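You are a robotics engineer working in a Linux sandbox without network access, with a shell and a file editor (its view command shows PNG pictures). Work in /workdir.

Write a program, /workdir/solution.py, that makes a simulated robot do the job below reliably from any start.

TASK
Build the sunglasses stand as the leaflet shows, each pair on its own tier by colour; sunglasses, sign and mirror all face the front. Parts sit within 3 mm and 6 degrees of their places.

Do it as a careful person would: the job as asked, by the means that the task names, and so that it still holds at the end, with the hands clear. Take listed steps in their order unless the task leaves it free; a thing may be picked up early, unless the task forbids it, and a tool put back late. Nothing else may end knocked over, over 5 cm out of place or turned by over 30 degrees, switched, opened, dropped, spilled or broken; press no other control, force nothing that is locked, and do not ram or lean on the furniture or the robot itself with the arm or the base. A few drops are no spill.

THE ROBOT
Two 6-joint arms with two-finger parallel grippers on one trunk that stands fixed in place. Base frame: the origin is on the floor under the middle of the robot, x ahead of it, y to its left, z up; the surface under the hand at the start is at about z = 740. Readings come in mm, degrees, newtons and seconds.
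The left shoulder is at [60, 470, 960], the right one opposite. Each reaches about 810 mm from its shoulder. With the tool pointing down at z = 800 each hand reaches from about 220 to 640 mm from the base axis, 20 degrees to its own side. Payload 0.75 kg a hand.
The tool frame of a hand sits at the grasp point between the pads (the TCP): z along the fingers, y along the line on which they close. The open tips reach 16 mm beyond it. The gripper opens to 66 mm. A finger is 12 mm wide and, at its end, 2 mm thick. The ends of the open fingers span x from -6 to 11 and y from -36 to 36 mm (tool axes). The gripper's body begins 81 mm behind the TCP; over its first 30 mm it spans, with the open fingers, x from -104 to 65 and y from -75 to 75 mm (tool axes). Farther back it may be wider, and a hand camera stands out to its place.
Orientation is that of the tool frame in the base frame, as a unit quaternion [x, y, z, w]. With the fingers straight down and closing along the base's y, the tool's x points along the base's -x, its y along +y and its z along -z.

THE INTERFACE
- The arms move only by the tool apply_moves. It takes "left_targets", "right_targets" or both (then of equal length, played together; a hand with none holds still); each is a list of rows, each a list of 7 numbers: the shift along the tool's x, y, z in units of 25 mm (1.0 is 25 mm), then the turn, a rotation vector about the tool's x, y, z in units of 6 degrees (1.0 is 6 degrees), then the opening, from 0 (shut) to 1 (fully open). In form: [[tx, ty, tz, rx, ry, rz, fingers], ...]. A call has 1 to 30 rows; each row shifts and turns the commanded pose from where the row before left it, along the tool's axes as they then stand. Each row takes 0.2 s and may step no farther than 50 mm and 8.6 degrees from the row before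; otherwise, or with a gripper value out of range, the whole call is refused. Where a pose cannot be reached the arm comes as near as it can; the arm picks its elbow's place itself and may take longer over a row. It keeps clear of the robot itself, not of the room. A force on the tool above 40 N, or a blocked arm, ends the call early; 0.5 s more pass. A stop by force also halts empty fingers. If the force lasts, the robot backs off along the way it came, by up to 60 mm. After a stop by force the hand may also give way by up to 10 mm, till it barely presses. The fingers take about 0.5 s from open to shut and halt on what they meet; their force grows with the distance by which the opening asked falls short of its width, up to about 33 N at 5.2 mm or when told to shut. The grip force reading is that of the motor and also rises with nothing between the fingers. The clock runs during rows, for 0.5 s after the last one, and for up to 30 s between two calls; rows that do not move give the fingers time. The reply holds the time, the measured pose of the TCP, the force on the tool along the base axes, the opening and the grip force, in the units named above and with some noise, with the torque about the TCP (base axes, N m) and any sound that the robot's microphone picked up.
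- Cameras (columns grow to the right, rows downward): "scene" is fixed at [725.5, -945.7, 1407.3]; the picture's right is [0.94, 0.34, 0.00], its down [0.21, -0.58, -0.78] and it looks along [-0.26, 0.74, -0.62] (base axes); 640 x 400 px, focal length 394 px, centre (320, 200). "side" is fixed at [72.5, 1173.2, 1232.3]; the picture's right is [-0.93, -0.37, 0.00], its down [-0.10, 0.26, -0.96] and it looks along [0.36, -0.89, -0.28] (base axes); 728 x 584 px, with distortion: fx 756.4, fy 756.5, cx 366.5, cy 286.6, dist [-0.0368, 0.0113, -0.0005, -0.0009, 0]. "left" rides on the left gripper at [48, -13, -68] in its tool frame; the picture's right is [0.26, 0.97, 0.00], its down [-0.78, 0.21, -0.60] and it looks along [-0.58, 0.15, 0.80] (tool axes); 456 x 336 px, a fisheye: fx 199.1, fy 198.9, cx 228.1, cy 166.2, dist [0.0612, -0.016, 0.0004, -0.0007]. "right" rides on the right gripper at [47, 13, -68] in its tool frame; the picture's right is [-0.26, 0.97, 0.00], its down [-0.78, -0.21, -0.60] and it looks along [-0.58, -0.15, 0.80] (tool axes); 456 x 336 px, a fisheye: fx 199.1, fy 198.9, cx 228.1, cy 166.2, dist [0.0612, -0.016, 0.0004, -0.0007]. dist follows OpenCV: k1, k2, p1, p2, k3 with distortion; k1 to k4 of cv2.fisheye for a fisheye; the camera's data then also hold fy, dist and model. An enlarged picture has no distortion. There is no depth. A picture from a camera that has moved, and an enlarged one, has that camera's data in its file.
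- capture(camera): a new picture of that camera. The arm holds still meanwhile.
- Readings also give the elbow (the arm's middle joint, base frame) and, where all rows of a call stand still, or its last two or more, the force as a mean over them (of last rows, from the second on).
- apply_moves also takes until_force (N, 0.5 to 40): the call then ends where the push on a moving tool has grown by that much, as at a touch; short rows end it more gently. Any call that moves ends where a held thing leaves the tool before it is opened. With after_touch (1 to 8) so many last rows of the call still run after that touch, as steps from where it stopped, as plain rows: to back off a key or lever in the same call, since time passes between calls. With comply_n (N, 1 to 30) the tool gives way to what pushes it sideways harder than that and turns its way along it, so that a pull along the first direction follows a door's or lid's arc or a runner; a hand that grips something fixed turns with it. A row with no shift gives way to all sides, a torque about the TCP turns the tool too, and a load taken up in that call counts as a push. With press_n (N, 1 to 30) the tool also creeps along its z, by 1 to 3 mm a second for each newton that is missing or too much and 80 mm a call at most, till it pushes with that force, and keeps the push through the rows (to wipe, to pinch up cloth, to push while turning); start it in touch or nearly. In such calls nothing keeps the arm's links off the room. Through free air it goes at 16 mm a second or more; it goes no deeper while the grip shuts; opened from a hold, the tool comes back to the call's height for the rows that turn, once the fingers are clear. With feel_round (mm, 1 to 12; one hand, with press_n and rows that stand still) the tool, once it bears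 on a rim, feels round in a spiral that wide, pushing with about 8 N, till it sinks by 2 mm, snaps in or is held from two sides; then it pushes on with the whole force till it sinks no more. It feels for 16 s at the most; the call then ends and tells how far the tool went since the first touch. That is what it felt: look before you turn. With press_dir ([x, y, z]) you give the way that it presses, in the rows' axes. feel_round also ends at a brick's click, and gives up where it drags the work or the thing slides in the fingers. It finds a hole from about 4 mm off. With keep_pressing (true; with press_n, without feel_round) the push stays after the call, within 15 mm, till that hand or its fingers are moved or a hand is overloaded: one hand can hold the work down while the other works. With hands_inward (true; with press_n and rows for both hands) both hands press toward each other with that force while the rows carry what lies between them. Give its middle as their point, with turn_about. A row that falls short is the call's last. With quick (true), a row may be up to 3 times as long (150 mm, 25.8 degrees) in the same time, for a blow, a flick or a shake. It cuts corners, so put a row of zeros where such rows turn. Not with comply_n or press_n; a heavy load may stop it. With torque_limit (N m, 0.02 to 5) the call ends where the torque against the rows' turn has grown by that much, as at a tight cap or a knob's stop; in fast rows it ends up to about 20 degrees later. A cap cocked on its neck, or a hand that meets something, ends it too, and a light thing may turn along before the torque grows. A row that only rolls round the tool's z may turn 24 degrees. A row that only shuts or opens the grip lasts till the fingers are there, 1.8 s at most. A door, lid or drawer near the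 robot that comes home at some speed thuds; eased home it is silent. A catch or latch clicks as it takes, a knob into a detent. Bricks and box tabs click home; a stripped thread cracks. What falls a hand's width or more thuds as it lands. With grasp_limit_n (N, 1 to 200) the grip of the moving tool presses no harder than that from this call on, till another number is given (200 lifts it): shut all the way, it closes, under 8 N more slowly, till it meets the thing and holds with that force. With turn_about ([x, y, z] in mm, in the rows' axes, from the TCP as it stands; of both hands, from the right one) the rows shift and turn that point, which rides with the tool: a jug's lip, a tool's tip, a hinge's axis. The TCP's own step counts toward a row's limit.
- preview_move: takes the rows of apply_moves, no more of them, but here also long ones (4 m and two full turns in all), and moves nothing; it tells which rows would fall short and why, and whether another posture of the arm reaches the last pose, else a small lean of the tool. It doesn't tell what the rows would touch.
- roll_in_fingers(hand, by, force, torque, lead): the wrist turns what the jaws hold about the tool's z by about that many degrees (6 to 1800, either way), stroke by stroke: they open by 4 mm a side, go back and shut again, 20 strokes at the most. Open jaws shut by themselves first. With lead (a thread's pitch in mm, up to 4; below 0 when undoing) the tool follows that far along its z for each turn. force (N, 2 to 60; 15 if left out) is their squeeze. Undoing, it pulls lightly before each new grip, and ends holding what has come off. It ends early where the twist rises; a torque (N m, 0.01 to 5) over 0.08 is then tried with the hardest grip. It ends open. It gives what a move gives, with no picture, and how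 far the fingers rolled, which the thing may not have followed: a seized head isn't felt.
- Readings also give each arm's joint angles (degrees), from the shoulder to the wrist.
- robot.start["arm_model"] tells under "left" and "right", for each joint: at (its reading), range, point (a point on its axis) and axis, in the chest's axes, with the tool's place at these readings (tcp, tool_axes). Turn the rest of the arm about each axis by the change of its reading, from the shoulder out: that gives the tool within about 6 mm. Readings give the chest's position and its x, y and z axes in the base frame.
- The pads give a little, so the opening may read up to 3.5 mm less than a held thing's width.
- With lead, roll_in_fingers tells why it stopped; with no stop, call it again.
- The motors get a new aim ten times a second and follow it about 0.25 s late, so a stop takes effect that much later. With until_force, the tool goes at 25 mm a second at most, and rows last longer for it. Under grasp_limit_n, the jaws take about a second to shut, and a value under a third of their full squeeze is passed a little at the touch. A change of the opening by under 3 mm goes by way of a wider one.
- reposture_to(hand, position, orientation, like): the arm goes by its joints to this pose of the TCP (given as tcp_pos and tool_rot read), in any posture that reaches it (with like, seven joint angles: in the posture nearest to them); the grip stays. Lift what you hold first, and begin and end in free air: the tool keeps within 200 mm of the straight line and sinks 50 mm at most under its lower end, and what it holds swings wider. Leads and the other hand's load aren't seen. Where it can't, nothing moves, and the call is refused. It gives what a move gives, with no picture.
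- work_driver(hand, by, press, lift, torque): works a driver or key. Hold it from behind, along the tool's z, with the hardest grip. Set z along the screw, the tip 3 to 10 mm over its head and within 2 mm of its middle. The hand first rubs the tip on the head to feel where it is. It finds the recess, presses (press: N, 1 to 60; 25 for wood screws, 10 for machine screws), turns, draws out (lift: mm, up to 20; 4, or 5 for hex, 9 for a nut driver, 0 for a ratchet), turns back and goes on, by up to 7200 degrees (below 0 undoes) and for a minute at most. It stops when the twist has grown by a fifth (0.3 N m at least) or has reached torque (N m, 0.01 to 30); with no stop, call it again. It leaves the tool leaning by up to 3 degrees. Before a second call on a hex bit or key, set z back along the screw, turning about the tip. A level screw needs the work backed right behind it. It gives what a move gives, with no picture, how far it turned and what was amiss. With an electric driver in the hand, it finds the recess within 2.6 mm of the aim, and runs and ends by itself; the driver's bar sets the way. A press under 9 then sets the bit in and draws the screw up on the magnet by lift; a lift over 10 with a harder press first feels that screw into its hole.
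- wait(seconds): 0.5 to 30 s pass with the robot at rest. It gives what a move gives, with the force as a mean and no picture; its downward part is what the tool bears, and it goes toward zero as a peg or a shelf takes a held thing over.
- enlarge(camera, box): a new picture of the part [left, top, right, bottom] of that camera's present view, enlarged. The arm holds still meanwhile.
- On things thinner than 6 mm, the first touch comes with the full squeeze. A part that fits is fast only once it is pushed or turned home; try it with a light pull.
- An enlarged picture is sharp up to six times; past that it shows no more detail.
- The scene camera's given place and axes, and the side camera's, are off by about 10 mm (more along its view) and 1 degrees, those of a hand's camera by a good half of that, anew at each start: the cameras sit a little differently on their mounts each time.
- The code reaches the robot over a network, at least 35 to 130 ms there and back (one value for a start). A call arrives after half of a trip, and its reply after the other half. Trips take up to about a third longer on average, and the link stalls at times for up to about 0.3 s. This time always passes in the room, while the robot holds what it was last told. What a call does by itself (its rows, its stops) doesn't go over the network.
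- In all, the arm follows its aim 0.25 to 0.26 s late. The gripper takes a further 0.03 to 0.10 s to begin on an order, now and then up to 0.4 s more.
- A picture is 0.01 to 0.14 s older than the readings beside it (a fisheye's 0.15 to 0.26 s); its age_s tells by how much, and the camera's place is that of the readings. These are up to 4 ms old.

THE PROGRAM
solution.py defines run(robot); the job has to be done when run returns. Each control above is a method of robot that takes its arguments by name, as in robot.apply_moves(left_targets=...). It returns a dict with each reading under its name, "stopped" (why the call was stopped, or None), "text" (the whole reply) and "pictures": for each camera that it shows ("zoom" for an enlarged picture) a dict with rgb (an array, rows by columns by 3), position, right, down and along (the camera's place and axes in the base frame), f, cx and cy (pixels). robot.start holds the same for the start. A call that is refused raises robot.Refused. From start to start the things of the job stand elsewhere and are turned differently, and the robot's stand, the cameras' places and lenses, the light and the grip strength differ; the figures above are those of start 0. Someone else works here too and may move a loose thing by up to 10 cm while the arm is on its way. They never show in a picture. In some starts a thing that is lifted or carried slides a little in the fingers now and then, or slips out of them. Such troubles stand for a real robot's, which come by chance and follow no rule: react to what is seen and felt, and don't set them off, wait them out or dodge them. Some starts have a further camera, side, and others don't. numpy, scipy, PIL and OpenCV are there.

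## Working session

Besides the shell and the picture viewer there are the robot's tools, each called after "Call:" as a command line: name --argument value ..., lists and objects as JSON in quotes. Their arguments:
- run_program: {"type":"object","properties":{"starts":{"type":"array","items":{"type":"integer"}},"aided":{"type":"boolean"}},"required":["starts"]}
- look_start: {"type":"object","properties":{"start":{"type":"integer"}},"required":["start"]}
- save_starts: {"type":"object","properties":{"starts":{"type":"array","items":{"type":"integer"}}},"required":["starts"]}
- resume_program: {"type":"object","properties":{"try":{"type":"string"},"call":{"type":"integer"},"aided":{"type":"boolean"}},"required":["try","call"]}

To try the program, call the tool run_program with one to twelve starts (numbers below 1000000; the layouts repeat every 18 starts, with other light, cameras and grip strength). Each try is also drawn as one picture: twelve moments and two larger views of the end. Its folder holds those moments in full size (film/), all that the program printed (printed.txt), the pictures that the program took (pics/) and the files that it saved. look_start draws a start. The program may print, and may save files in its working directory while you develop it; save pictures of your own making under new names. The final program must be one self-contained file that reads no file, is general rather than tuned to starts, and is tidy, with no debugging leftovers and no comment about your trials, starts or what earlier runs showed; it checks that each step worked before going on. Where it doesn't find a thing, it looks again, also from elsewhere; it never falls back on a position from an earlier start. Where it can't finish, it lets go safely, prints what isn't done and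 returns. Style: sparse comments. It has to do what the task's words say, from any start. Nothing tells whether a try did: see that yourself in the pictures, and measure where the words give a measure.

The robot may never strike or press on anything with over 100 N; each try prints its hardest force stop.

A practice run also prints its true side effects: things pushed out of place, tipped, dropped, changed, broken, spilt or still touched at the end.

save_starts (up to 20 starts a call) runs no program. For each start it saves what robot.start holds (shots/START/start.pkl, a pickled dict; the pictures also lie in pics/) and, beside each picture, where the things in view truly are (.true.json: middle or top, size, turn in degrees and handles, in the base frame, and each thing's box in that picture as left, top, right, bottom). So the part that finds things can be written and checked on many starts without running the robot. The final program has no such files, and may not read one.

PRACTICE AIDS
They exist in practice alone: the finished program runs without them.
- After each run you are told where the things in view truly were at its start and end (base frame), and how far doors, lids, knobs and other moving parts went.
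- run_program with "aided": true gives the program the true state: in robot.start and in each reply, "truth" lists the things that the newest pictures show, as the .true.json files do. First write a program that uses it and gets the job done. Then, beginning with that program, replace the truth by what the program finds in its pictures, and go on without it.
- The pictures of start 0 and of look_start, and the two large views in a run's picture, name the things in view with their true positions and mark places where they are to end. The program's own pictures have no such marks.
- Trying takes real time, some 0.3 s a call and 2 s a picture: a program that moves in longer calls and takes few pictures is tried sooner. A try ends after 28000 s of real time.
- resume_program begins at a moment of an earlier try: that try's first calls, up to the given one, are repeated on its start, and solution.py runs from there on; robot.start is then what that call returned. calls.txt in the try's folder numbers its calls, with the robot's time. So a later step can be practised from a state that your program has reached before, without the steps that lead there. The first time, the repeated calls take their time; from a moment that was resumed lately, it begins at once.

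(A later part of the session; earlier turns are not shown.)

```bash
cd /workdir; cat src/a_geo.py src/b_shape.py src/c_parts.py
```

```text
"""Builds the sunglasses stand with two arms, guided by the hand cameras."""
import itertools

import cv2
import numpy as np
from numpy.linalg import norm
from scipy.spatial import ConvexHull
from scipy.spatial.transform import Rotation

cv2.setNumThreads(1)
RNG = np.random.default_rng(0)
X, Y, Z = np.eye(3)
TABLE = 740.0


class Trouble(Exception):
    """A step that did not work."""


# ---------------------------------------------------------------- geometry (mm and degrees)

def unit(v):
    return np.asarray(v, float) / (norm(v, axis=-1, keepdims=True) + 1e-12)


def rot(v):
    return cv2.Rodrigues(np.radians(np.asarray(v, float)))[0]


def rotvec(R):
    return np.degrees(Rotation.from_matrix(R[..., :3, :3]).as_rotvec())


def spin(axis, angle):
    """Turns about the x, y or z axis (0, 1, 2), one for each angle."""
    a, i, j = np.radians(angle), (axis + 1) % 3, (axis + 2) % 3
    R = np.zeros(np.shape(a) + (3, 3))
    R[..., axis, axis] = 1
    R[..., i, i] = R[..., j, j] = np.cos(a)
    R[..., j, i] = np.sin(a)
    R[..., i, j] = -R[..., j, i]
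    return R


def pose(p=(0, 0, 0), R=np.eye(3)):
    T = np.zeros(np.broadcast_shapes(np.shape(p)[:-1], np.shape(R)[:-2]) + (4, 4))
    T[..., :3, :3], T[..., :3, 3], T[..., 3, 3] = R, p, 1
    return T


def flat(x, y, z, yaw=0):
    return pose((x, y, z), spin(2, yaw))


def inv(T):
    R = np.swapaxes(T[..., :3, :3], -1, -2)
    return pose(-(R @ T[..., :3, 3:])[..., 0], R)


def app(T, points):
    if T.ndim == 2:
        return np.asarray(points, float) @ T[:3, :3].T + T[:3, 3]
    return points @ np.swapaxes(T[..., :3, :3], -1, -2) + T[..., None, :3, 3]


def raised(T, height):
    return pose(np.multiply.outer(height, Z)) @ T


def behind(T, distance):
    return T @ pose(np.multiply.outer(distance, -Z))


def nudge(x):
    return pose(x[:3], rot(x[3:]))


def twist(T):
    return np.r_[T[:3, 3], rotvec(T)]


def adjoint(T):
    """Carries small motions from the frame T to the frame that T is given in."""
    R = T[:3, :3]
    return np.block([[R, np.radians(np.cross(T[:3, 3], R.T).T)], [np.zeros((3, 3)), R]])


def heading(v):
    return np.degrees(np.arctan2(v[..., 1], v[..., 0]))


def ramp(x, a, b):
    return np.clip((x - a) / (b - a), 0, 1)


def lattice(*axes):
    return np.array(list(itertools.product(*axes)), float)


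def about(point, turn, axis=2):
    """Turns about a line through a point, as a rule the upright."""
    return pose(point, spin(axis, turn)) @ pose(-np.asarray(point, float))


HALF_TURN = flat(0, 0, 0, 180)
from a_geo import *  #D

# ---------------------------------------------------------------- shapes

OAK, WALNUT, YELLOW, TEAL, PINK, RED, PRINT, BLANK, BLACK, WHITE, GLASS, ANY = range(12)
FIX, COUNTS = [], []  #D


def moved(solids, T):
    normals = solids[..., :3] @ T[:3, :3].T
    return np.dstack([normals, solids[..., 3] + normals @ T[:3, 3]])


class Shape:
    """A thing as edge samples to fit to pictures, spots of known tint, and boxes that hide and obstruct.
    A sample holds its point, direction, two face normals, rounding, tint and weight (below 0 within a face)."""

    def __init__(self, rough=0.14):
        self.rough, self.plain = rough, True
        self.edges, self.spots, self.frames, self.halves, self.slack = [], [], [], [], []

    def line(self, a, b, n1, n2, radius, tint, weight=1.0, gap=2.0):
        a, b = np.array(a, float), np.array(b, float)
        n = max(round(norm(b - a) / gap), min(8, 1 + int(norm(b - a) / 0.5)))
        n = FIX.pop(0) if FIX else n  #D
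        COUNTS.append(n)  #D
        for t in (np.arange(n) + 0.5) / n:
            self.edges.append([*(a + t * (b - a)), *unit(b - a), *n1, *n2, radius, tint, weight])
        return self

    def box(self, frame, size, slack=0.3):
        self.frames.append(frame)
        self.halves.append(np.array(size) / 2)
        self.slack.append(np.ones(3) * slack)
        return self

    def patch(self, centre, u, v, normal, tint):
        steps = [np.linspace(-0.75, 0.75, int(np.clip(norm(w) / 4, 1, 7)) + 1) for w in (u, v)]
        self.spots += [[*(centre + i * u + j * v), *normal, tint] for i, j in lattice(*steps)]
        return self

    def block(self, x, y, z0, z1, sx, sy, corner, bevel, tint, plain=True):
        self.box(pose((x, y, (z0 + z1) / 2)), (sx, sy, z1 - z0), 0.25 + 0.3 * np.array([corner, corner, bevel]))
        centre, end = np.array([x, y, 0.0]), max(corner, bevel) + 0.5
        for n, t, depth, width in ((X, Y, sx, sy), (-X, Y, sx, sy), (Y, X, sy, sx), (-Y, X, sy, sx)):
            for z, up in ((z1 - bevel, Z), (z0 + bevel, -Z)):
                mid = centre + n * (depth / 2 - bevel) + Z * z
                self.line(mid - t * (width / 2 - end), mid + t * (width / 2 - end), n, up, bevel, tint)
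            if plain:
                self.patch(centre + n * depth / 2 + Z * (z0 + z1) / 2, t * width / 2, Z * (z1 - z0) / 2, n, tint)
        for z, up in ((z1, Z), (z0, -Z)):
            self.patch(centre + Z * z, X * sx / 2, Y * sy / 2, up, tint)
        for i, j in itertools.product((1, -1), repeat=2):
            foot = centre + [i * (sx / 2 - corner), j * (sy / 2 - corner), 0]
            self.line(foot + Z * (z0 + bevel + 0.5), foot + Z * (z1 - bevel - 0.5), i * X, j * Y, corner, tint)
        return self

    def tenon(self, y, z0, z1, sx, sy, tint, inset=1.3, rise=1.4):
        self.box(pose((0, y, (z0 + z1 - rise) / 2)), (sx, sy, z1 - z0 - rise))
        self.box(pose((0, y, z1 - rise)), (sx - 2 * inset, sy - 2 * inset, 2 * rise))
        ways, half = np.array([X, Y, -X, -Y]), np.array([sx, sy, 0]) / 2
        for n, t in zip(ways, np.roll(ways, -1, 0)):
            slant = unit(rise * n + inset * Z)
            for z, size, faces in ((z0, half, (n, -Z)), (z1 - rise, half, (n, slant)), (z1, half - inset, (slant, Z))):
                mid, reach = y * Y + z * Z + n * size, t * (size - 0.5)
                self.line(mid - reach, mid + reach, *faces, 0, tint, gap=1.5)
            foot = y * Y + (n + t) * half
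            self.line(foot + Z * (z0 + 0.7), foot + Z * (z1 - rise - 0.5), n, t, 0, tint, gap=1.5)
            self.patch(y * Y + n * half + Z * (z0 + z1) / 2, t * half, Z * (z1 - z0) / 2, n, tint)
        return self

    def hole(self, x, y, z, sx, sy, tint, face=Z):
        for n, t, depth, width in ((X, Y, sx, sy), (-X, Y, sx, sy), (Y, X, sy, sx), (-Y, X, sy, sx)):
            mid = np.array([x, y, z]) + n * depth / 2
            self.line(mid - t * (width / 2 - 0.5), mid + t * (width / 2 - 0.5), face, -n, 0, tint, -1.0, 1.2)
        return self

    def loop(self, points, side, face, radius, tint, weight=1.0):
        """A closed edge in an upright plane, between a face and the outer (1) or inner (-1) wall, or printed (0)."""
        along = unit(np.roll(points, -1, 0) - np.roll(points, 1, 0))
        for p, t in zip(points, along):
            self.edges.append([*p, *t, *(side * np.cross(Y, t) if side else face), *face, radius, tint, weight])
        return self

    def rod(self, a, b, thick, high, radius, tint, capped=False):
        a, b = np.array(a, float), np.array(b, float)
        way = unit(b - a)
        side = unit(np.cross(Z, way))
        up = np.cross(way, side)
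        self.box(pose((a + b) / 2, np.c_[way, side, up]), (norm(b - a), thick, high), 0.25 + 0.3 * radius)
        u, v = side * (thick / 2 - radius), up * (high / 2 - radius)
        for i, j in itertools.product((1, -1), repeat=2):
            self.line(a + i * u + j * v, b + i * u + j * v, i * side, j * up, radius, tint)
        self.spots += [[*p, *up, tint] for p in np.linspace(a, b, 2 + int(norm(b - a) / 12)) + up * high / 2]
        end = b - radius * way
        for i in (1, -1) if capped else ():
            self.line(end + i * u - v, end + i * u + v, i * side, way, radius, tint)
            self.line(end + i * v - u, end + i * v + u, i * up, way, radius, tint)
        return self

    def plate(self, points, thick, radius, tint):
        """An upright plate whose outline, less the rounding, runs through these points."""
        centre = points.mean(0)
        for face in (Y, -Y):
            self.loop(points + face * (thick / 2 - radius), 1, face, radius, tint)
            self.spots += [[*p, *face, tint] for p in points[::5] + face * thick / 2]
        corners = abs(points - centre)
        for corner in (corners[np.argmax(corners @ [np.cos(t), 0, np.sin(t)])] for t in np.radians([15, 45, 62, 80])):
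            self.box(pose(centre), 2 * corner + Y * (thick - 2), (0.3, thick / 2 - 1.5, 0.3))
        return self

    def solids(self, grow):
        normals = np.r_[np.eye(3), -np.eye(3)]
        return np.concatenate([moved(np.c_[normals, np.tile(half, 2)][None], frame)
                               for frame, half in zip(self.frames, self.halves + grow)])

    def holds(self, points):
        return (abs(app(inv(self.frames), points)) < self.halves[:, None]).all(2).any(0)

    def rests(self):
        """The poses in which the shape can lie on the plane z = 0 when it is not upright."""
        volumes, poses, downs = self.halves.prod(1), [], [-Z]
        middle = volumes @ self.frames[:, :3, 3] / volumes.sum()
        for down in ConvexHull(self.corners).equations[:, :3]:
            T = pose(R=Rotation.align_vectors(-Z, down)[0].as_matrix()) @ pose(-middle)
            points = app(T, self.corners)
            height = -points[:, 2].min()
            foot = cv2.convexHull(points[points[:, 2] < 0.8 - height, :2].astype(np.float32))
            if cv2.pointPolygonTest(foot, (0, 0), True) > 0.22 * height and (downs @ down).max() < 0.99:
                poses.append(raised(T, height))
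                downs += [down, down * [-1, -1, 1] if self.period == 180 else down]
        return poses

    def done(self, prune=True):
        E, self.frames, self.halves = np.array(self.edges), np.array(self.frames), np.array(self.halves)
        if prune:
            corner = E[:, :3] + (E[:, 6:9] + E[:, 9:12]) * E[:, 12:13]
            a, b = (self.holds(corner + s * 0.6 * (E[:, 6:9] - E[:, 9:12])) for s in (1, -1))
            buried = self.holds(corner + 0.6 * (E[:, 6:9] + E[:, 9:12]))
            foot = buried & b & ~a & (E[:, 11] < -0.99)
            E[foot, :3], E[foot, 9:12], E[foot, 12], E[foot, 14] = corner[foot], Z, 0, 0.3
            self.keep = foot | ~(a | b | buried) | (E[:, 14] < 0)  #D
            E = E[foot | ~(a | b | buried) | (E[:, 14] < 0)]
        self.edges, self.core, self.screen = E, self.solids(-np.array(self.slack)), self.solids(0.7)
        spots = np.array(self.spots)
        self.spots = spots[~self.holds(spots[:, :3] + 0.5 * spots[:, 3:6])]
        self.corners = np.vstack([app(F, h * lattice(*[(-1, 1)] * 3)) for F, h in zip(self.frames, self.halves)])
        self.low, self.high = self.corners.min(0), self.corners.max(0)
        gaps = norm(self.corners[:, None] - self.corners * [-1, -1, 1], axis=2).min(1)
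        self.plain = len(set(self.spots[:, 6])) == 1
        self.period = 180 if gaps.max() < 1 and self.plain else 360
        self.centre, self.radius = (self.low + self.high) / 2, norm(self.high - self.low) / 2
        return self


def oval(x, z, a, b, power, corner=None):
    """Evenly spaced points round an upright superellipse or, with a corner's size, a rounded oblong."""
    t = np.radians(np.arange(0.5, 361))
    half, size = np.array([a, 1, b]), np.array([corner or a, 1, corner or b])
    p = np.c_[np.cos(t), 0 * t, np.sin(t)]
    p = p / norm(p, power, axis=1, keepdims=True) * size + np.sign(p) * (half - size)
    way = np.r_[0, np.cumsum(norm(np.diff(p, axis=0), axis=1))]
    return np.array([np.interp(np.arange(100) / 100 * way[-1], way, v) for v in p.T]).T + [x, 0, z]
from b_shape import *  #D

# ---------------------------------------------------------------- the kit (front along -y, z = 0 where a part rests)


def plinth():
    shape = Shape().block(0, 0, 0, 22, 120, 172, 10, 0.3, BLACK).hole(0, -72, 22, 81, 5.9, ANY)
    return shape.block(0, 26, 22, 36, 24, 48, 2, 0.2, WALNUT).tenon(26, 36, 74, 12, 22, WALNUT).done()


def beam():
    shape = Shape().block(0, 0, 0, 12, 28, 160, 4, 0.3, OAK).block(0, 0, 12, 24, 24, 48, 2, 0.3, OAK)
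    for y in (-65, 65):
        shape.tenon(y, 12, 21.3, 18, 7, OAK)
    return shape.hole(0, 0, 24, 12.9, 22.9, OAK).hole(0, 0, 0, 12.9, 22.9, OAK, -Z).done()


def temple_bar():
    shape = Shape().block(0, 0, 0, 10, 166, 24, 0.8, 0.8, OAK).hole(0, 0, 10, 18.6, 7.6, OAK)
    for x in (-79.5, 79.5):
        shape.block(x, 0, 10, 17, 7, 24, 0.8, 0.8, OAK)
    return shape.hole(0, 0, 0, 18.6, 7.6, OAK, -Z).done()


def grooved_bar():
    shape = Shape().block(0, 0, 0, 10, 120, 24, 0.8, 0.8, WALNUT).hole(0, 0, 10, 18.6, 7.6, WALNUT)
    for y in (-8.8, 8.8):
        shape.block(0, y, 10, 15, 120, 6.4, 0.8, 0.8, WALNUT)
    return shape.hole(0, 0, 0, 18.6, 7.6, WALNUT, -Z).done()


def post():
    shape = Shape().block(0, 0, 0, 54, 24, 48, 2, 0.2, WALNUT).tenon(0, 54, 92, 12, 22, WALNUT)
    return shape.hole(0, 0, 0, 12.9, 22.9, WALNUT, -Z).done()


def cap():
    shape = Shape().block(0, 0, 0, 53.5, 51.7, 37.7, 2.3, 0.1, OAK).hole(0, 0, 53.5, 36.8, 6.8, OAK)
    return shape.hole(0, 0, 0, 12.9, 22.9, OAK, -Z).done()


def sunglasses(half, power, tint, sweep=0.0):
    shape = Shape(0.25).rod((-7, 0, half + 8), (7, 0, half + 8), 6, 8, 1.4, tint)
    for k in (-1, 1):
        rims = [oval(0, 0, 30.7 - inset, half - inset, power) for inset in (1.4, 3.3)]
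        outer, inner = (p + [k * 36.5, 0, half] + sweep * np.outer((k * p[:, 0]).clip(0) * p[:, 2].clip(0), Z + k * X)
                        for p in rims)
        shape.plate(outer, 6, 1.4, tint)
        for face in (Y, -Y):
            shape.loop(inner + 1.6 * face, -1, face, 1.4, tint)
        shape.rod((k * 65, 0, half + 11), (k * 71.8, 0, half + 11), 6, 10, 1.4, tint, True)
        shape.rod((k * 69.5, 3, half + 11), (k * 69.5, 96, half + 11), 3.2, 8, 1.3, tint)
        shape.rod((k * 69.5, 96, half + 11), (k * 69.5, 133, 1.5), 3.2, 8, 1.3, tint, True)
    return shape.done()


def sign():
    shape = Shape().block(0, 0, -10, 28, 80, 5, 0.2, 0.2, RED, False)
    shape.loop(oval(0, 14.5, 37.2, 11.2, 2, 0.1) - 2.6 * Y, 0, -Y, 0, RED, -1)
    for z, tint in ((1.5, RED), (7, WHITE), (22, WHITE), (27, RED)):
        shape.patch(np.array([0, -2.5, z]), 40 * X, 0.1 * Z, -Y, tint)
    for x in (-38.7, 38.7):
        shape.patch(np.array([x, -2.5, 14]), 0.1 * X, 14 * Z, -Y, RED)
    return shape.patch(np.array([0, 2.5, 14]), 40 * X, 14 * Z, Y, RED).done()


def mirror():
    shape = Shape().plate(oval(0, 31, 49, 30, 2, 15), 6.2, 1, WALNUT).box(pose((0, 0, -5)), (36, 6, 10))
    shape.loop(oval(0, 31, 45.3, 26.2, 2, 12) - 3.1 * Y, 0, -Y, 0, WALNUT, -1)
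    shape.spots += [[*p, *Z, WALNUT] for p in np.linspace((-35, 0, 62), (35, 0, 62), 8)]
    for face, tint in ((-Y, GLASS), (Y, WALNUT)):
        shape.patch(31 * Z + 3.1 * face, 40 * X, 24 * Z, face, tint)
    return shape.done()


def holder():
    return Shape().block(0, 0, 0, 18, 110.3, 80, 6, 0.5, WHITE).done()


def leaflet(width=426, height=303, lean=29.7):
    shape, board = Shape(), pose((0, 0, 2), spin(0, -lean))
    up, back = board[:3, 2], board[:3, 1]
    shape.box(board @ pose((0, 2, height / 2)), (width, 4, height)).box(pose((0, 85, 60)), (width, 60, 120))
    rim = app(board, oval(0, height / 2, width / 2, height / 2, 2, 0.1))
    for p, t in zip(rim, unit(np.roll(rim, -1, 0) - np.roll(rim, 1, 0))):
        shape.edges.append([*p, *t, *-back, *-back, 0, ANY, -1])
    shape.patch(app(board, [0, 0, height / 2]), 0.63 * width * X, 0.62 * height * up, -back, PRINT)
    halo = app(board, oval(0, height / 2, width / 2 + 14, height / 2 + 14, 2, 10))
    shape.spots += [[*p, *-back, BLANK] for p in halo[::2] if p[2] > 0]
    return shape.done(False)


SHAPES = {"plinth": plinth(), "beam": beam(), "temple bar": temple_bar(), "grooved bar": grooved_bar(),
          "post": post(), "cap": cap(), "sign": sign(), "mirror": mirror(), "holder": holder(), "leaflet": leaflet(),
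          "yellow sunglasses": sunglasses(21.5, 3.3, YELLOW), "teal sunglasses": sunglasses(20.8, 2, TEAL, 0.005),
          "pink sunglasses": sunglasses(23.2, 2, PINK)}
COUNT = {kind: 3 if kind in ("beam", "temple bar", "grooved bar", "post") else 1 for kind in SHAPES}
FIXTURES = ("holder", "leaflet")
HOLDER_TOP = 18.0
TABS = {"sign": np.array([40, 2.5]), "mirror": np.array([18, 3])}
SLOTS = {"sign": pose((0, -25, HOLDER_TOP)), "mirror": pose((0, 25, HOLDER_TOP))}


def leaflet_steps():
    """Each step's part, the earlier step whose part takes it, its place there and how deep it goes in."""
    steps, core, top = [("plinth", 0, (0, 0, 0), 0), ("sign", 0, (0, -72, 22), 10)], 0, np.array([0, 26, 36])
    for colour in ("yellow", "teal", "pink"):
        n = len(steps)
        steps += [("beam", core, top, 38), ("temple bar", n, (0, 65, 12), 9), ("grooved bar", n, (0, -65, 12), 9),
                  (colour + " sunglasses", n + 2, (0, 0, 10), 5), ("post", core, top + 24 * Z, 14)]
        core, top = n + 4, 54 * Z
    return steps + [("cap", core, top, 38), ("mirror", core + 1, (0, 0, 53.5), 10)]


STEPS = leaflet_steps()
```

```bash
cd /workdir; cat src/g_plan.py src/h_cell.py
```

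```text
from f_world import *  #D

# ---------------------------------------------------------------- room to move

FINGER = np.array([[x, y, z, r] for z, y, r, xs in (
    (14.5, 1.2, 1.5, (0, 3.3, 6.7)), (9, 2.9, 2.8, (-1.5, 3, 7.5)), (1, 4.9, 4, (-3, 2.5, 7.5)),
    (-10, 7.8, 6, (-5.5, 1.5, 8)), (-24, 11, 9.5, (-8, 8)), (-42, 13, 13, (-11, 10)), (-62, 13, 15, (-13, 12)))
    for x in xs])
BODY = np.array([[x, y, -98, 18] for x in (-14, 14) for y in (-60, -30, 0, 30, 60)] + [
    [-80, -16, -130, 30], [-80, 16, -130, 30], [-48, 0, -135, 22], [38, 0, -100, 12], [0, 0, -140, 35],
    [0, 0, -190, 40]])
ROOM = np.array([[0, 0, 500, 120, 600, 500], [0, 0, 455, 165, 520, 455], [0, 0, TABLE - 500, 2000, 2000, 500]])


def spheres(opening, arm=None, load=None):
    """The hand, and the corners and edges of what it carries, as spheres in the tool's frame."""
    finger = FINGER + [0, opening / 2, 0, 0]
    balls = [finger, finger * [1, -1, 1, 1], BODY, [[*app(arm.mount, [0, 0, -9]), 17] if arm else [53, 0, -75, 22]]]
    if load:
        shape, T = load
        points = np.r_[shape.corners[:24], shape.edges[::max(1, len(shape.edges) // 70), :3]]
        balls.append(np.c_[app(T, points), np.zeros(len(points))])
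    return np.vstack(balls)


def limb(arm, q, balls):
    """The hand's spheres and the forearm's in the base frame, for each posture: middles and radii."""
    _, places, _ = arm.chain(q + arm.error(q))
    forearm = np.linspace(places[..., 3, :], places[..., 2, :], 5, axis=-2)
    return np.concatenate([app(arm.tool(q), balls[:, :3]), forearm], -2), np.r_[balls[:, 3], [38] * 5]


class Obstacles:
    def __init__(self, things, balls=(np.zeros((0, 3)), []), room=ROOM):
        """From (shape, pose) pairs and spheres."""
        frames = [T @ shape.frames for shape, T in things]
        self.frames = inv(np.concatenate([pose(balls[0]), *frames, pose(room[:, :3])]))
        self.halves = np.concatenate([0 * balls[0], *(shape.halves for shape, T in things), room[:, 3:]])
        self.radii = np.pad(balls[1], (0, len(self.halves) - len(balls[1])))

    def distance(self, points, radii=0.0, table=True):
        """The least gap to any box, for each row of points."""
        middle = points.reshape(-1, 3).mean(0)
        reach = norm(points - middle, axis=-1).max() + np.max(radii) + 50 + self.radii
        near = norm(np.maximum(abs(app(self.frames, middle[None])[:, 0]) - self.halves, 0), axis=1) < reach
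        near[-1] &= table
        gap, flat_points = np.full(points.size // 3, 100.0), points.reshape(-1, 3).T.astype(np.float32)
        for rows in np.array_split(np.flatnonzero(near), 1 + near.sum() * len(gap) // 300000):
            frames, halves = self.frames[rows].astype(np.float32), self.halves[rows, :, None].astype(np.float32)
            out = abs(frames[:, :3, :3] @ flat_points + frames[:, :3, 3:]) - halves
            gaps = np.sqrt((np.maximum(out, 0) ** 2).sum(1)) + np.minimum(out.max(1), 0) - self.radii[rows, None]
            gap = np.minimum(gap, gaps.min(0, initial=100))
        return np.minimum((gap.reshape(points.shape[:-1]) - radii).min(-1), 50.0)

    def clearance(self, arm, q, balls, table=True):
        """The gap between the obstacles and the hand or forearm, for each posture."""
        return self.distance(*limb(arm, q, balls), table)


def reachable(arm, T):
    """The postures for these tool poses, and how much ease each has left (below 0: out of reach)."""
    q = arm.joints(T)
    apart = norm(T[..., :2, 3] - arm.shoulder[:2], axis=-1)
    return q, np.minimum(arm.ease(q), (apart - 190) / 3)


def route(arm, goal, obstacles, balls):
    """Joint waypoints to the goal that keep well clear of things, lifting or drawing back the hand as needed."""
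    nodes = [arm.q, goal]
    for T in arm.tool(np.array(nodes)):
        inward = unit((arm.shoulder - T[:3, 3]) * [1, 1, 0])
        shifts = [up * Z + back * inward
                  for up, back in ((45, 0), (110, 0), (100, 60), (170, 40), (190, 110), (260, 90), (20, 130))]
        q, ease = reachable(arm, pose(shifts) @ T)
        nodes += list(q[ease > -4])
    nodes += [arm.home, np.r_[goal[0], arm.home[1:]], np.r_[arm.q[0], arm.home[1:]]]
    known = {}

    def length(i, j):
        return norm((nodes[i] - nodes[j]) * [1, 1, 1, 0.5, 0.5, 0.25]) + 6

    def risk(i, j):
        if (i, j) not in known:
            q = np.linspace(nodes[i], nodes[j], 3 + int(length(i, j) / 2.2))
            gap, tips = obstacles.clearance(arm, q, balls), arm.fk(q)[:, :3, 3]
            needed = np.minimum(22, np.min([g - 1 + 0.2 * norm(tips - p, axis=1) for g, p in ends], axis=0))
            known[i, j] = 12 * np.maximum(needed - gap, 0).max() + 1000 * (gap < np.minimum(needed - 2, 3)).any()
        return known[i, j]

    ends = list(zip(obstacles.clearance(arm, np.array(nodes[:2]), balls), arm.fk(np.array(nodes[:2]))[:, :3, 3]))
    paths = [(0, *via, 1) for n in range(3) for via in itertools.permutations(range(2, len(nodes)), n)]
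    best, chosen = 1000, None
    for cost, path in sorted((sum(length(*leg) for leg in itertools.pairwise(path)), path) for path in paths):
        for leg in itertools.pairwise(path):
            cost += risk(*leg) if cost < best else 0
        if cost < best:
            best, chosen = cost, path
    return chosen and [nodes[i] for i in chosen[1:]]


def pointing(yaw, tilt):
    """The tool's axes when it points down, leaning by tilt towards the heading yaw, with the camera trailing."""
    return spin(2, yaw) @ spin(1, -tilt) @ np.diag([-1.0, 1, -1])


def viewpoints(arm, target, distance, obstacles, balls, slope=0):
    """Postures from which the camera sees the target past the fingers, the steepest and easiest first."""
    turn, tilt, scale = lattice((0, -25, 25, -50, 50), (-10, 5, 20, 35, 50, 65), (1, 0.85, 1.2)).T
    R = pointing(heading(target - arm.shoulder) + turn, tilt)
    sight = unit([-0.24, 0.1 * arm.side, 1])
    T = pose(target - (R @ (arm.mount[:3, 3] + np.outer(distance * scale, sight))[..., None])[..., 0], R)
    q, ease = reachable(arm, T)
    cost = abs(tilt + 14 - slope) + 0.3 * abs(turn) + 100 * abs(scale - 1) + 3 * np.maximum(8 - ease, 0)
    for i in np.argsort(cost):
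        if ease[i] > 0 and obstacles.clearance(arm, q[i:i + 1], balls)[0] > 25:
            yield cost[i], q[i]


# ---------------------------------------------------------------- grips

ROUGH = 30


def pair(x, y, z, axis, width, cost=ROUGH):
    return [((x, y, z), axis, width, cost), ((-x, -y, z), axis, width, cost)]


def bar_pinches(high, end):
    return [((0, 0, high), Y, 24, 0), *pair(30, 0, high, Y, 24), *pair(end, 0, high, Y, 24, ROUGH + 10)]


def glasses_pinches(half):
    """Only the front is gripped, as the temples are hinged, and off its middle, where a finger jams between the rims."""
    return [*pair(3.5, 0, half + 8, Y, 6, 0), *pair(64, 0, half + 4, Y, 6), *pair(36.5, 0, 2 * half - 4, Y, 6),
            *(((x, 2.5, half), Z, 2 * half, ROUGH) for x in (-36.5, 36.5))]


PINCHES = {  # where the pads meet the part, the axis along which they close, the width there, and a cost
    "plinth": [((0, 8, 30), X, 24, 0), ((0, 20, 50), X, 12, 25), ((0, 26, 62), Y, 22, 29),
               *(((0, 26, 60), spin(1, roll)[:, 0], 15, 40) for roll in (-18, 18))],
    "beam": [((0, 0, 7.5), X, 28, 0), ((0, 0, 19.5), Y, 48, 20), *pair(0, 42, 6.5, X, 28),
             *pair(8, 42, 6, Z, 12), *pair(-8, 42, 6, Z, 12), ((0, 0, 14), X, 28, ROUGH)],
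    "temple bar": [*bar_pinches(7.5, 62), *pair(30, 0, 5, Z, 10), *pair(0, 7, 5, Z, 10),
                   *pair(79.5, 0, 17.6, X, 7, 150)],
    "grooved bar": [*bar_pinches(9, 50), *pair(30, 8, 7.5, Z, 15), *pair(-30, 8, 7.5, Z, 15), *pair(0, 8, 7.5, Z, 15)],
    "post": [((0, 0, 40), X, 24, 0), ((0, 0, 40), Y, 48, 6), ((0, 0, 74), X, 12, 20), ((0, 0, 74), Y, 22, 20),
             ((0, 0, 15), X, 24, ROUGH), ((0, 0, 15), Y, 48, ROUGH)],
    "cap": [((0, 0, 40), Y, 37.7, 0), ((0, 0, 40), X, 51.7, 8), ((0, 0, 22), Y, 37.7, ROUGH),
            ((0, 0, 22), X, 51.7, ROUGH), *pair(10, 0, 26.7, Z, 53.5), *pair(0, 5, 26.7, Z, 53.5)],
    "sign": [((0, 0, 19), Y, 5, 0), *pair(31, 0, 17, Y, 5), ((0, 0, -2), Y, 5, ROUGH),
             *pair(26, 2.5, 9, Z, 38), *pair(-26, 2.5, 9, Z, 38)],
    "mirror": [((0, 0, 50), Y, 6.2, 0), *pair(36, 0, 46, Y, 6.2), *pair(38, 0, 22, Y, 6.2),
               *pair(0, 2.5, -6, X, 36), *pair(28, 2.5, 31, Z, 62), *pair(-28, 2.5, 31, Z, 62)],
    "yellow sunglasses": glasses_pinches(21.5), "teal sunglasses": glasses_pinches(21),
    "pink sunglasses": glasses_pinches(23)}


SKEWS = {"temple bar": {24: (20, 35, 44)}, "grooved bar": {24: (20, 35, 44)}, "beam": {28: (20, 35)},
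         "post": {12: (20, 35), 24: (20,)}, "cap": {37.7: (20,)}}  # by the width between the pads


def skews(kind, width, tilt):
    """A part far out may be met askew: the shutting fingers then turn it or, if it is sunglasses, tip it forward."""
    if "sunglasses" in kind:
        return (14, 28) * (width == 6 and abs(tilt) < 55)
    angles = SKEWS.get(kind, {}).get(width, ()) * (26 < abs(tilt) < 55)
    return *angles, *np.negative(angles)


class Grips:
    """All the ways to hold one kind of part: tool poses in its frame, leaning about the line between the pads."""

    def __init__(self, kind):
        rows, self.pivot = [], 0 if "sunglasses" in kind else 2
        for (point, axis, width, cost), side, tilt in itertools.product(PINCHES[kind], (1, -1), range(-180, 180, 9)):
            down = Y if axis is Z else unit(axis[2] * axis - Z)
            grip = pose(point, np.c_[np.cross(side * axis, down), side * axis, down] @ spin(1, tilt)) @ pose(-PINCH)
            for skew in (0, *skews(kind, width, tilt)):
                opening = min(width + 14 + 0.75 * abs(skew), OPEN)
                rows.append((about(point, skew, self.pivot) @ grip, grip, width, opening, skew, cost + 1.5 * abs(skew)))
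        columns = [np.array(column) for column in zip(*rows)]
        poses, openings = columns[0], columns[3]
        own, hands = Obstacles([(SHAPES[kind], np.eye(4))], room=ROOM[:0]), np.array([spheres(o) for o in openings])
        coming = behind(poses, np.array([[0], [15], [35]]))
        free = own.distance(app(coming, hands[..., :3]), hands[..., 3]).min(0) > 1
        self.poses, self.squared, self.widths, self.openings, self.skews, self.costs = (c[free] for c in columns)
        self.firm = (self.costs < ROUGH) & (self.skews == 0)
        lowest = (app(self.squared, hands[free, :, :3])[..., 2] - hands[free, :, 3]).min(1)
        self.upright = (self.squared[:, 2, 2] < -0.55) & (lowest > 0.5) & (kind not in SLOTS)
        points, bodies = (app(self.poses, p[None]) for p in (PINCH, -120 * Z))
        crossed = abs(self.poses[:, :3, 1] @ self.poses[:, :3, 1].T) < 0.5
        apart = norm(points - points[:, 0], axis=2) > 20
        self.shareable = (crossed | apart) & (norm(bodies - bodies[:, 0], axis=2) > 195)


MORTISES = {"beam": 24, "temple bar": 10, "grooved bar": 12}  # the height of the hole in the middle of the top


def hooks(kind):
    """Tool poses, in a part's frame, at which a corner of the shut fingertips is at its mortise."""
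    turn, tilt = lattice(range(0, 360, 15), (-54, -45, -36, 36, 45, 54)).T
    return pose(MORTISES[kind] * Z, pointing(turn, tilt)) @ pose(-PINCH - 4 * Z - 4.8 * np.outer(np.sign(tilt), X))


def access(arm, T, openings, obstacles, rise, margin=0, away=raised):
    """What it costs the open hand to go to each of these poses, as a rule from above (infinite where it cannot)."""
    cost, rows = np.full(len(T), np.inf), np.flatnonzero((T[:, 2, 2] < 0.2) & (abs(T[:, 2, 1]) < 0.5))
    q, ease = reachable(arm, away(T[rows], np.array([0, 0.25, 0.6, 1])[:, None] * rise))
    ease, tilt = ease.min(0), np.degrees(np.arctan2(T[rows, 2, 0], -T[rows, 2, 2]))
    usable = (ease > margin) & (abs(q[0] - q[-1]).max(1) < 50)
    for opening in set(openings[rows[usable]]):
        some, balls = usable & (openings[rows] == opening), spheres(opening, arm)
        height = (app(T[rows[some]], balls[:, :3])[..., 2] - balls[:, 3] * np.where(balls[:, 3] > 5, 1.25, 1)).min(1)
        some[some] = height > TABLE + 0.5 + margin / 2
        if some.any():
            gap = obstacles.clearance(arm, q[:, some], balls, False).min(0)
            cost[rows[some]] = np.where(gap > 2 + margin / 2, 2.5 * np.maximum(12 - gap, 0), np.inf)
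    cost[rows] += 1.5 * np.maximum(12 - ease, 0) + 8 * np.clip(4 - ease, 0, 4) + 0.12 * abs(tilt) + 0.1 * abs(tilt - 20)
    return cost
from g_plan import *  #D
import dbg  #D

# ---------------------------------------------------------------- looking and moving

RESTS = {kind: SHAPES[kind].rests() for kind in PINCHES if kind != "plinth"}
MOVABLE = set(RESTS) - set(SLOTS)
SLID = np.array([2.1, 0.35, 2.1, 1, 3.5, 0.9])


def in_workspace(xy):
    return (abs(xy - [540, -60]) < [340, 720]).all(1)


def frame(arm, target, half):
    """The corners of a square round the target that faces the arm's camera."""
    return target + half * lattice((-1, 1), (-1, 1), (0,)) @ arm.camera()[:3, :3].T


class Cell(World):
    """The two arms at the table: they look, find things and move without touching them."""

    def __init__(self, robot):
        super().__init__([Arm(robot, "right"), Arm(robot, "left")])
        self.lost, self.drawn, self.unsure, self.bounds, self.setbacks = [], set(), [], None, 0
        for arm in self.arms:
            arm.home = arm.ik(pose((310, arm.side * 540, 1040), pointing(arm.side * 15, 0)))

    def obstacles(self, *but, more=(), **others):
        things = [(part.shape, part.T) for part in self.parts if not part.hand and part not in but]
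        return Obstacles(things + [*more], **others)

    def hand(self, arm):
        return spheres(max(arm.opening, arm.width), arm, arm.held and (arm.held.shape, arm.held.T))

    def other(self, arm):
        return self.arms[arm is self.arms[0]]

    def travel(self, arm, goal, alone=True):
        """Takes an arm to a posture by a free way; unless both are to work together, the other makes room."""
        other = self.other(arm)
        if alone and abs(other.q - other.home).max() > 5:
            self.travel(other, other.home, False)
        if arm.adrift:
            arm.anchor()
        path = route(arm, goal, self.obstacles(balls=limb(other, other.q, self.hand(other))), self.hand(arm))
        if not path:
            raise Trouble("no free way for the %s arm" % arm.name)
        if arm.move(path):
            raise Trouble("the %s arm was stopped on its way" % arm.name)

    def reach(self, arm, T, pace=0.5, push=None, partly=False):
        """Moves the tool to the pose T in a straight line or, with partly, as far that way as it can go."""
        here = arm.tool()
        way = twist(inv(here) @ T)
        n = 1 + int(max(norm(way[:3]) / (6 if partly else 12), norm(way[3:]) / 4))
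        q, ease = reachable(arm, np.array([here @ nudge(way * (i + 1) / n) for i in range(n)]))
        q = q[np.minimum.accumulate(ease) > (-5 if partly else -9)]
        if len(q) < n and not partly:
            raise Trouble("out of the %s arm's reach" % arm.name)
        if len(q) and arm.move(q[(len(q) + 1) % 2::2] if partly else q, pace, push):
            raise Trouble("the %s arm was stopped" % arm.name)

    def lift(self, arm, height, pace=0.5):
        self.reach(arm, raised(arm.tool(), height), pace, partly=True)

    def look(self, arm, points, *first):
        """Takes a picture of these points and refines the poses of the known parts in it; tells which fitted."""
        pic = arm.zoom(points)
        self.age(arm)
        middle, fits, absent = np.mean(points, 0), {}, []
        nearest = sorted(self.parts, key=lambda p: norm(app(p.where(), p.shape.centre) - middle))
        for part in [*first, *(p for p in nearest if p not in first and p.hand in (None, arm))]:
            cam = app(self.predict(arm, part)[0], part.shape.edges[::9, :3])
            if len(fits) < 7 and (pic.inside(pic.project(cam)) & (cam[:, 2] > 15)).mean() > 0.25 * (part not in first):
                fits[part] = fit = self.track(arm, pic, part)
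                plain = fit.expected > 0.5 and np.median(cam[:, 2]) < 430 and part.kind not in FIXTURES
                if plain and not (fit.good or part.built or part.hand) and fit.score < 0.3 and fit.fill < 0.75:
                    absent.append(part)
        dbg.looked(self, arm, pic, fits)  #D
        for part in absent:
            self.forget(part)
        if any(self.missing(kind) for kind in SHAPES):
            self.discover(arm, pic)
        return [part for part, fit in fits.items() if fit.good]

    def track(self, arm, pic, part):
        """Fits a part where it should be, and also a little farther off if it is held or may have been moved."""
        fit = self.fit(arm, pic, part)
        if part.hand and fit.strain < 2 and fit.weakest > 0.28:  # it may be seen edge-on or from very close
            fit.good |= fit.n > 12 and fit.score > (0.3 if fit.n > 25 else 0.55)
        if part.hand or (not fit.good and not part.built and fit.expected > 0.4):
            before = self.cov.copy()
            slid = SLID * (np.array([3, 1, 3, 1, 3, 1]) if fit.weakest < 0.2 else 1) if fit.good else 3 * SLID
            self.blur([part], slid if part.hand else on_table(9, 7))
            self.cov[part.span, part.span] += LEANING * (part in self.slotted())
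            wider = self.fit(arm, pic, part)
            better = wider.score * wider.n > 1.02 * fit.score * fit.n + 2 and wider.strain < 3
            if wider.good and (better if fit.good else wider.score > 0.42):
                dbg.log("  wider", part.kind, fit.good and twist(inv(fit.T) @ wider.T), "%.2f %d" % (fit.score, fit.n))  #D
                fit = wider
            else:
                self.cov = before
        if fit.good:
            self.absorb(arm, part, fit)
        if part.kind in SLOTS and fit.score > 0.45 and fit.facing < -0.3 and not (part.hand or part.built):
            dbg.log("  flip", part.kind)  #D
            self.tie(part, part, HALF_TURN, on_table(0.5, 0.5))
        return fit

    def forget(self, part):
        dbg.log("  forget", part.kind, part.where()[:3, 3])  #D
        if part in self.parts:
            self.lost.append(part.where()[:3, 3])
            self.parts.remove(part)
        if part.hand:
            part.hand.held = None

    def view(self, target, distance, slope=0, skip=0, arms=None):
        """Takes the better placed arm to where it sees the target; tells which, or None."""
        obstacles = self.obstacles()
        options = [(cost + 15 * (arm.side * target[1] < 0) + 40 * bool(arm.held), arm, q) for arm in arms or self.arms
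                   for cost, q in itertools.islice(viewpoints(arm, target, distance, obstacles, self.hand(arm), slope),
                                                   skip, skip + 1)]
        if not options:
            return None
        _, arm, q = min(options, key=lambda option: option[0])
        self.travel(arm, q)
        return arm

    def scan(self, target, distance=330, slope=0, skip=0, span=0.58):
        arm = self.view(target, distance, slope, skip)
        if arm:
            self.look(arm, frame(arm, target, span * distance))

    def discover(self, arm, pic):
        """Looks for missing parts: upright at first, and lying in any way once something has been lost."""
        self.check_slots(arm, pic)
        wanted = [(kind, rest) for kind in SHAPES if self.missing(kind) and kind != "holder"
                  for rest in [pose((0, 0, HOLDER_TOP * (kind in SLOTS))), *RESTS.get(kind, []) * bool(self.lost)]]
        found = self.search(arm, pic, wanted, in_workspace, PROPPED * bool(self.lost))
        for part in [part for part in found if part in self.slotted()][:1]:
            self.place_holder(part)
        self.unsure += [part for part in found if self.lost and part.kind in RESTS and part not in self.slotted()]
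        dbg.found(self, arm, pic, found)  #D

    def check_slots(self, arm, pic):
        """A missing sign or mirror may still stand in the holder."""
        holder, doubt = self.the("holder"), on_table(6, 5)
        for kind in [kind for kind in SLOTS if holder and self.missing(kind)]:
            T = holder.T @ SLOTS[kind]
            fit = self.fit(arm, pic, Part(kind, SHAPES[kind], T, None), np.diag(doubt ** 2) + LEANING)
            if fit.good and fit.score > 0.44 and fit.weakest > 0.3 and fit.facing > 0.15:
                part = self.add(kind, T, doubt)
                self.jostle(2)
                self.absorb(arm, part, fit)

    def slotted(self):
        return [part for part in self.parts if part.kind in SLOTS and part.T[2, 2] > 0.9
                and not (part.hand or part.built)]

    def jostle(self, doubt):
        """The holder may have shifted, and what stands in it may have come to lean."""
        self.blur([self.the("holder"), *self.slotted()], on_table(doubt, doubt))
        for part in self.slotted():
            self.cov[part.span, part.span] += LEANING

    def identify(self, part):
        """Looks from several sides which way up a part lies that may have fallen, and whether it lies flat."""
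        kind, shape, size = part.kind, part.shape, part.shape.high - part.shape.low
        flipped = [part.T @ pose(shape.centre, R) @ pose(-shape.centre) for R in Rotation.create_group("O").as_matrix()
                   if abs(abs(R @ size) - size).max() < 3 and (shape.period == 360 or R[0].sum() > 0)]

        def height(T):
            return app(T, shape.corners)[:, 2].min() - TABLE

        def alike(rest, T):
            up = max(rest[2, :3] @ T[2, :3], (rest @ HALF_TURN)[2, :3] @ T[2, :3] * (shape.period == 180))
            return up > 0.9 and abs(rest[2, 2] - T[2, 2]) < 0.4
        poses = [lying(T, rest) for T in flipped for rest in (np.eye(4), *RESTS[kind]) if alike(rest, T)]
        level = np.arange(len(poses) + len(flipped)) < len(poses)
        poses += [raised(T, max(-height(T), 0)) for T in flipped]
        doubts = [on_table(7, 5) + PROPPED * (not flat) for flat in level]
        evidence, scores = np.zeros((2, len(poses)))
        for slope, skip in ((15, 0), (50, 1), (40, 4)):
            if not (arm := self.view(app(part.T, shape.centre), 130 + shape.radius, slope, skip)):
                continue
            pic = arm.zoom(app(part.T, shape.corners), 0.08)
            self.age(arm)
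            self.parts.remove(part)
            for i, T in enumerate(poses):
                root = adjoint(inv(T) @ pose(app(T, shape.centre))) * doubts[i]
                fit = self.fit(arm, pic, Part(kind, shape, T, None), root @ root.T)
                if fit.good and height(arm.camera() @ fit.T) > -3.5:
                    poses[i], doubts[i] = arm.camera() @ fit.T, 0.4 * doubts[i]
                    evidence[i] += (fit.score - 0.2) * fit.fill * np.sqrt(fit.extent) * (1 if level[i] else 0.9)
                    scores[i] = max(scores[i], fit.score)
            self.parts.append(part)
            best = evidence.argmax()
            self.put(part, poses[best], doubts[best] + 1)
            dbg.looked(self, arm, pic, {part: self.fit(arm, pic, part)})  #D
        dbg.log("IDENTIFY", kind, evidence, level.sum(), scores.round(2).tolist(), part.T[2])  #D
        rest = max(np.eye(4), *RESTS[kind], key=lambda rest: rest[2, :3] @ part.T[2, :3])
        if scores.max() < 0.42:
            self.forget(part)
        elif rest[2, :3] @ part.T[2, :3] > 0.998:
            self.put(part, lying(part.T, rest), on_table(3, 2))
        else:
            self.put(part, raised(part.T, max(-height(part.T), 0)), np.array([3, 3, 2, 2, 2, 2]))

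    def the(self, kind):
        return next((part for part in self.parts if part.kind == kind), None)

    def place_holder(self, part):
        """The holder stands under the sign or the mirror, with the other of the two in its second slot."""
        holder = self.the("holder") or self.add("holder", part.T, np.ones(6))
        upright = inv(part.T) @ lying(part.T, pose(HOLDER_TOP * Z))
        self.tie(holder, part, upright @ inv(SLOTS[part.kind]), on_table(0.5, 0.5))
        for kind in set(SLOTS) - {part.kind} - self.drawn:
            self.tie(self.the(kind) or self.add(kind, part.T, np.ones(6)), holder, SLOTS[kind], on_table(0.5, 0.5))

    def calibrate(self, arm):
        """Looks at the fingers, half shut and open; against a poor background, again from elsewhere."""
        for turn, needed in ((20, 0.53), (-20, 0.5), (0, 0.45), (0, 0.35)):
            shots = []
            for opening in (24, OPEN):
                arm.jaws(opening)
                shots.append((arm.enlarge([120, 60, 336, 276]), arm.width))
            found = self.locate_camera(arm, shots, needed)
            dbg.log("MOUNT", arm.name, [found], arm.cal[MOUNT], max(self.trials)[0], len(self.trials))  #D
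            if found:
                return
            self.travel(arm, arm.home + [turn, 0, 0, 0, 0, 0])

    def survey(self):
        for arm in self.arms:
            self.calibrate(arm)
        for x, y in [(360, 330), (380, 110), (560, 110), (560, 350)]:
            self.scan(np.array([x, y, TABLE + 15]))
        for y in (240, 450, 0, -250, -500):
            if self.missing("leaflet"):
                self.scan(np.array([740, y, TABLE + 130]), 500, 65, span=0.7)
        for x, y in [(560, -110), (360, -130), (350, -350), (370, -550), (530, -520), (520, -320), (690, -520),
                     (690, -310), (690, -110)]:
            self.scan(np.array([x, y, TABLE + 15]))
        for part in [part for part in self.parts if part.score < 0.55 and part.kind in MOVABLE]:
            if part in self.parts and any(self.missing(kind) for kind in RESTS):
                self.parts.remove(part)  # it may have been taken for a part like it
                self.scan(part.T[:3, 3], 290)
        self.find_missing()
        self.mark_bounds()

    def mark_bounds(self):
        """The table's edge and other people's things may lie just beyond the stretch that the kit is laid out on."""
        corners = np.vstack([app(part.T, part.shape.corners)[:, :2] for part in self.parts if part.kind in PINCHES])
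        self.bounds = corners.min(0) - [5, 150], corners.max(0) + [50, 110]

    def within(self, points):
        """How far inside these bounds each row of points lies."""
        return np.minimum(points[..., :2] - self.bounds[0], self.bounds[1] - points[..., :2]).min((-2, -1))

    def find_missing(self):
        """Looks for what is missing, first near where it was lost, then all over and from other sides."""
        spots = lattice((330, 490, 650), range(450, -601, -175), (TABLE + 15,))
        near = np.r_[self.lost[-1][:2] if self.lost else (400, 500), TABLE + 15]
        spots = sorted(spots, key=lambda spot: norm(spot - near))
        ways = ((330, 0, 0), (300, 40, 1), (420, 50, 2))
        looks = [(spot, *way) for some in ([near], spots[:4], spots[4:]) for way in ways for spot in some]
        for look in looks:
            while self.unsure:
                if (part := self.unsure.pop()) in self.parts and not (part.hand or part.built):
                    self.identify(part)
            if not any(self.missing(kind) for kind in SHAPES):
                return
            self.scan(*look)
```

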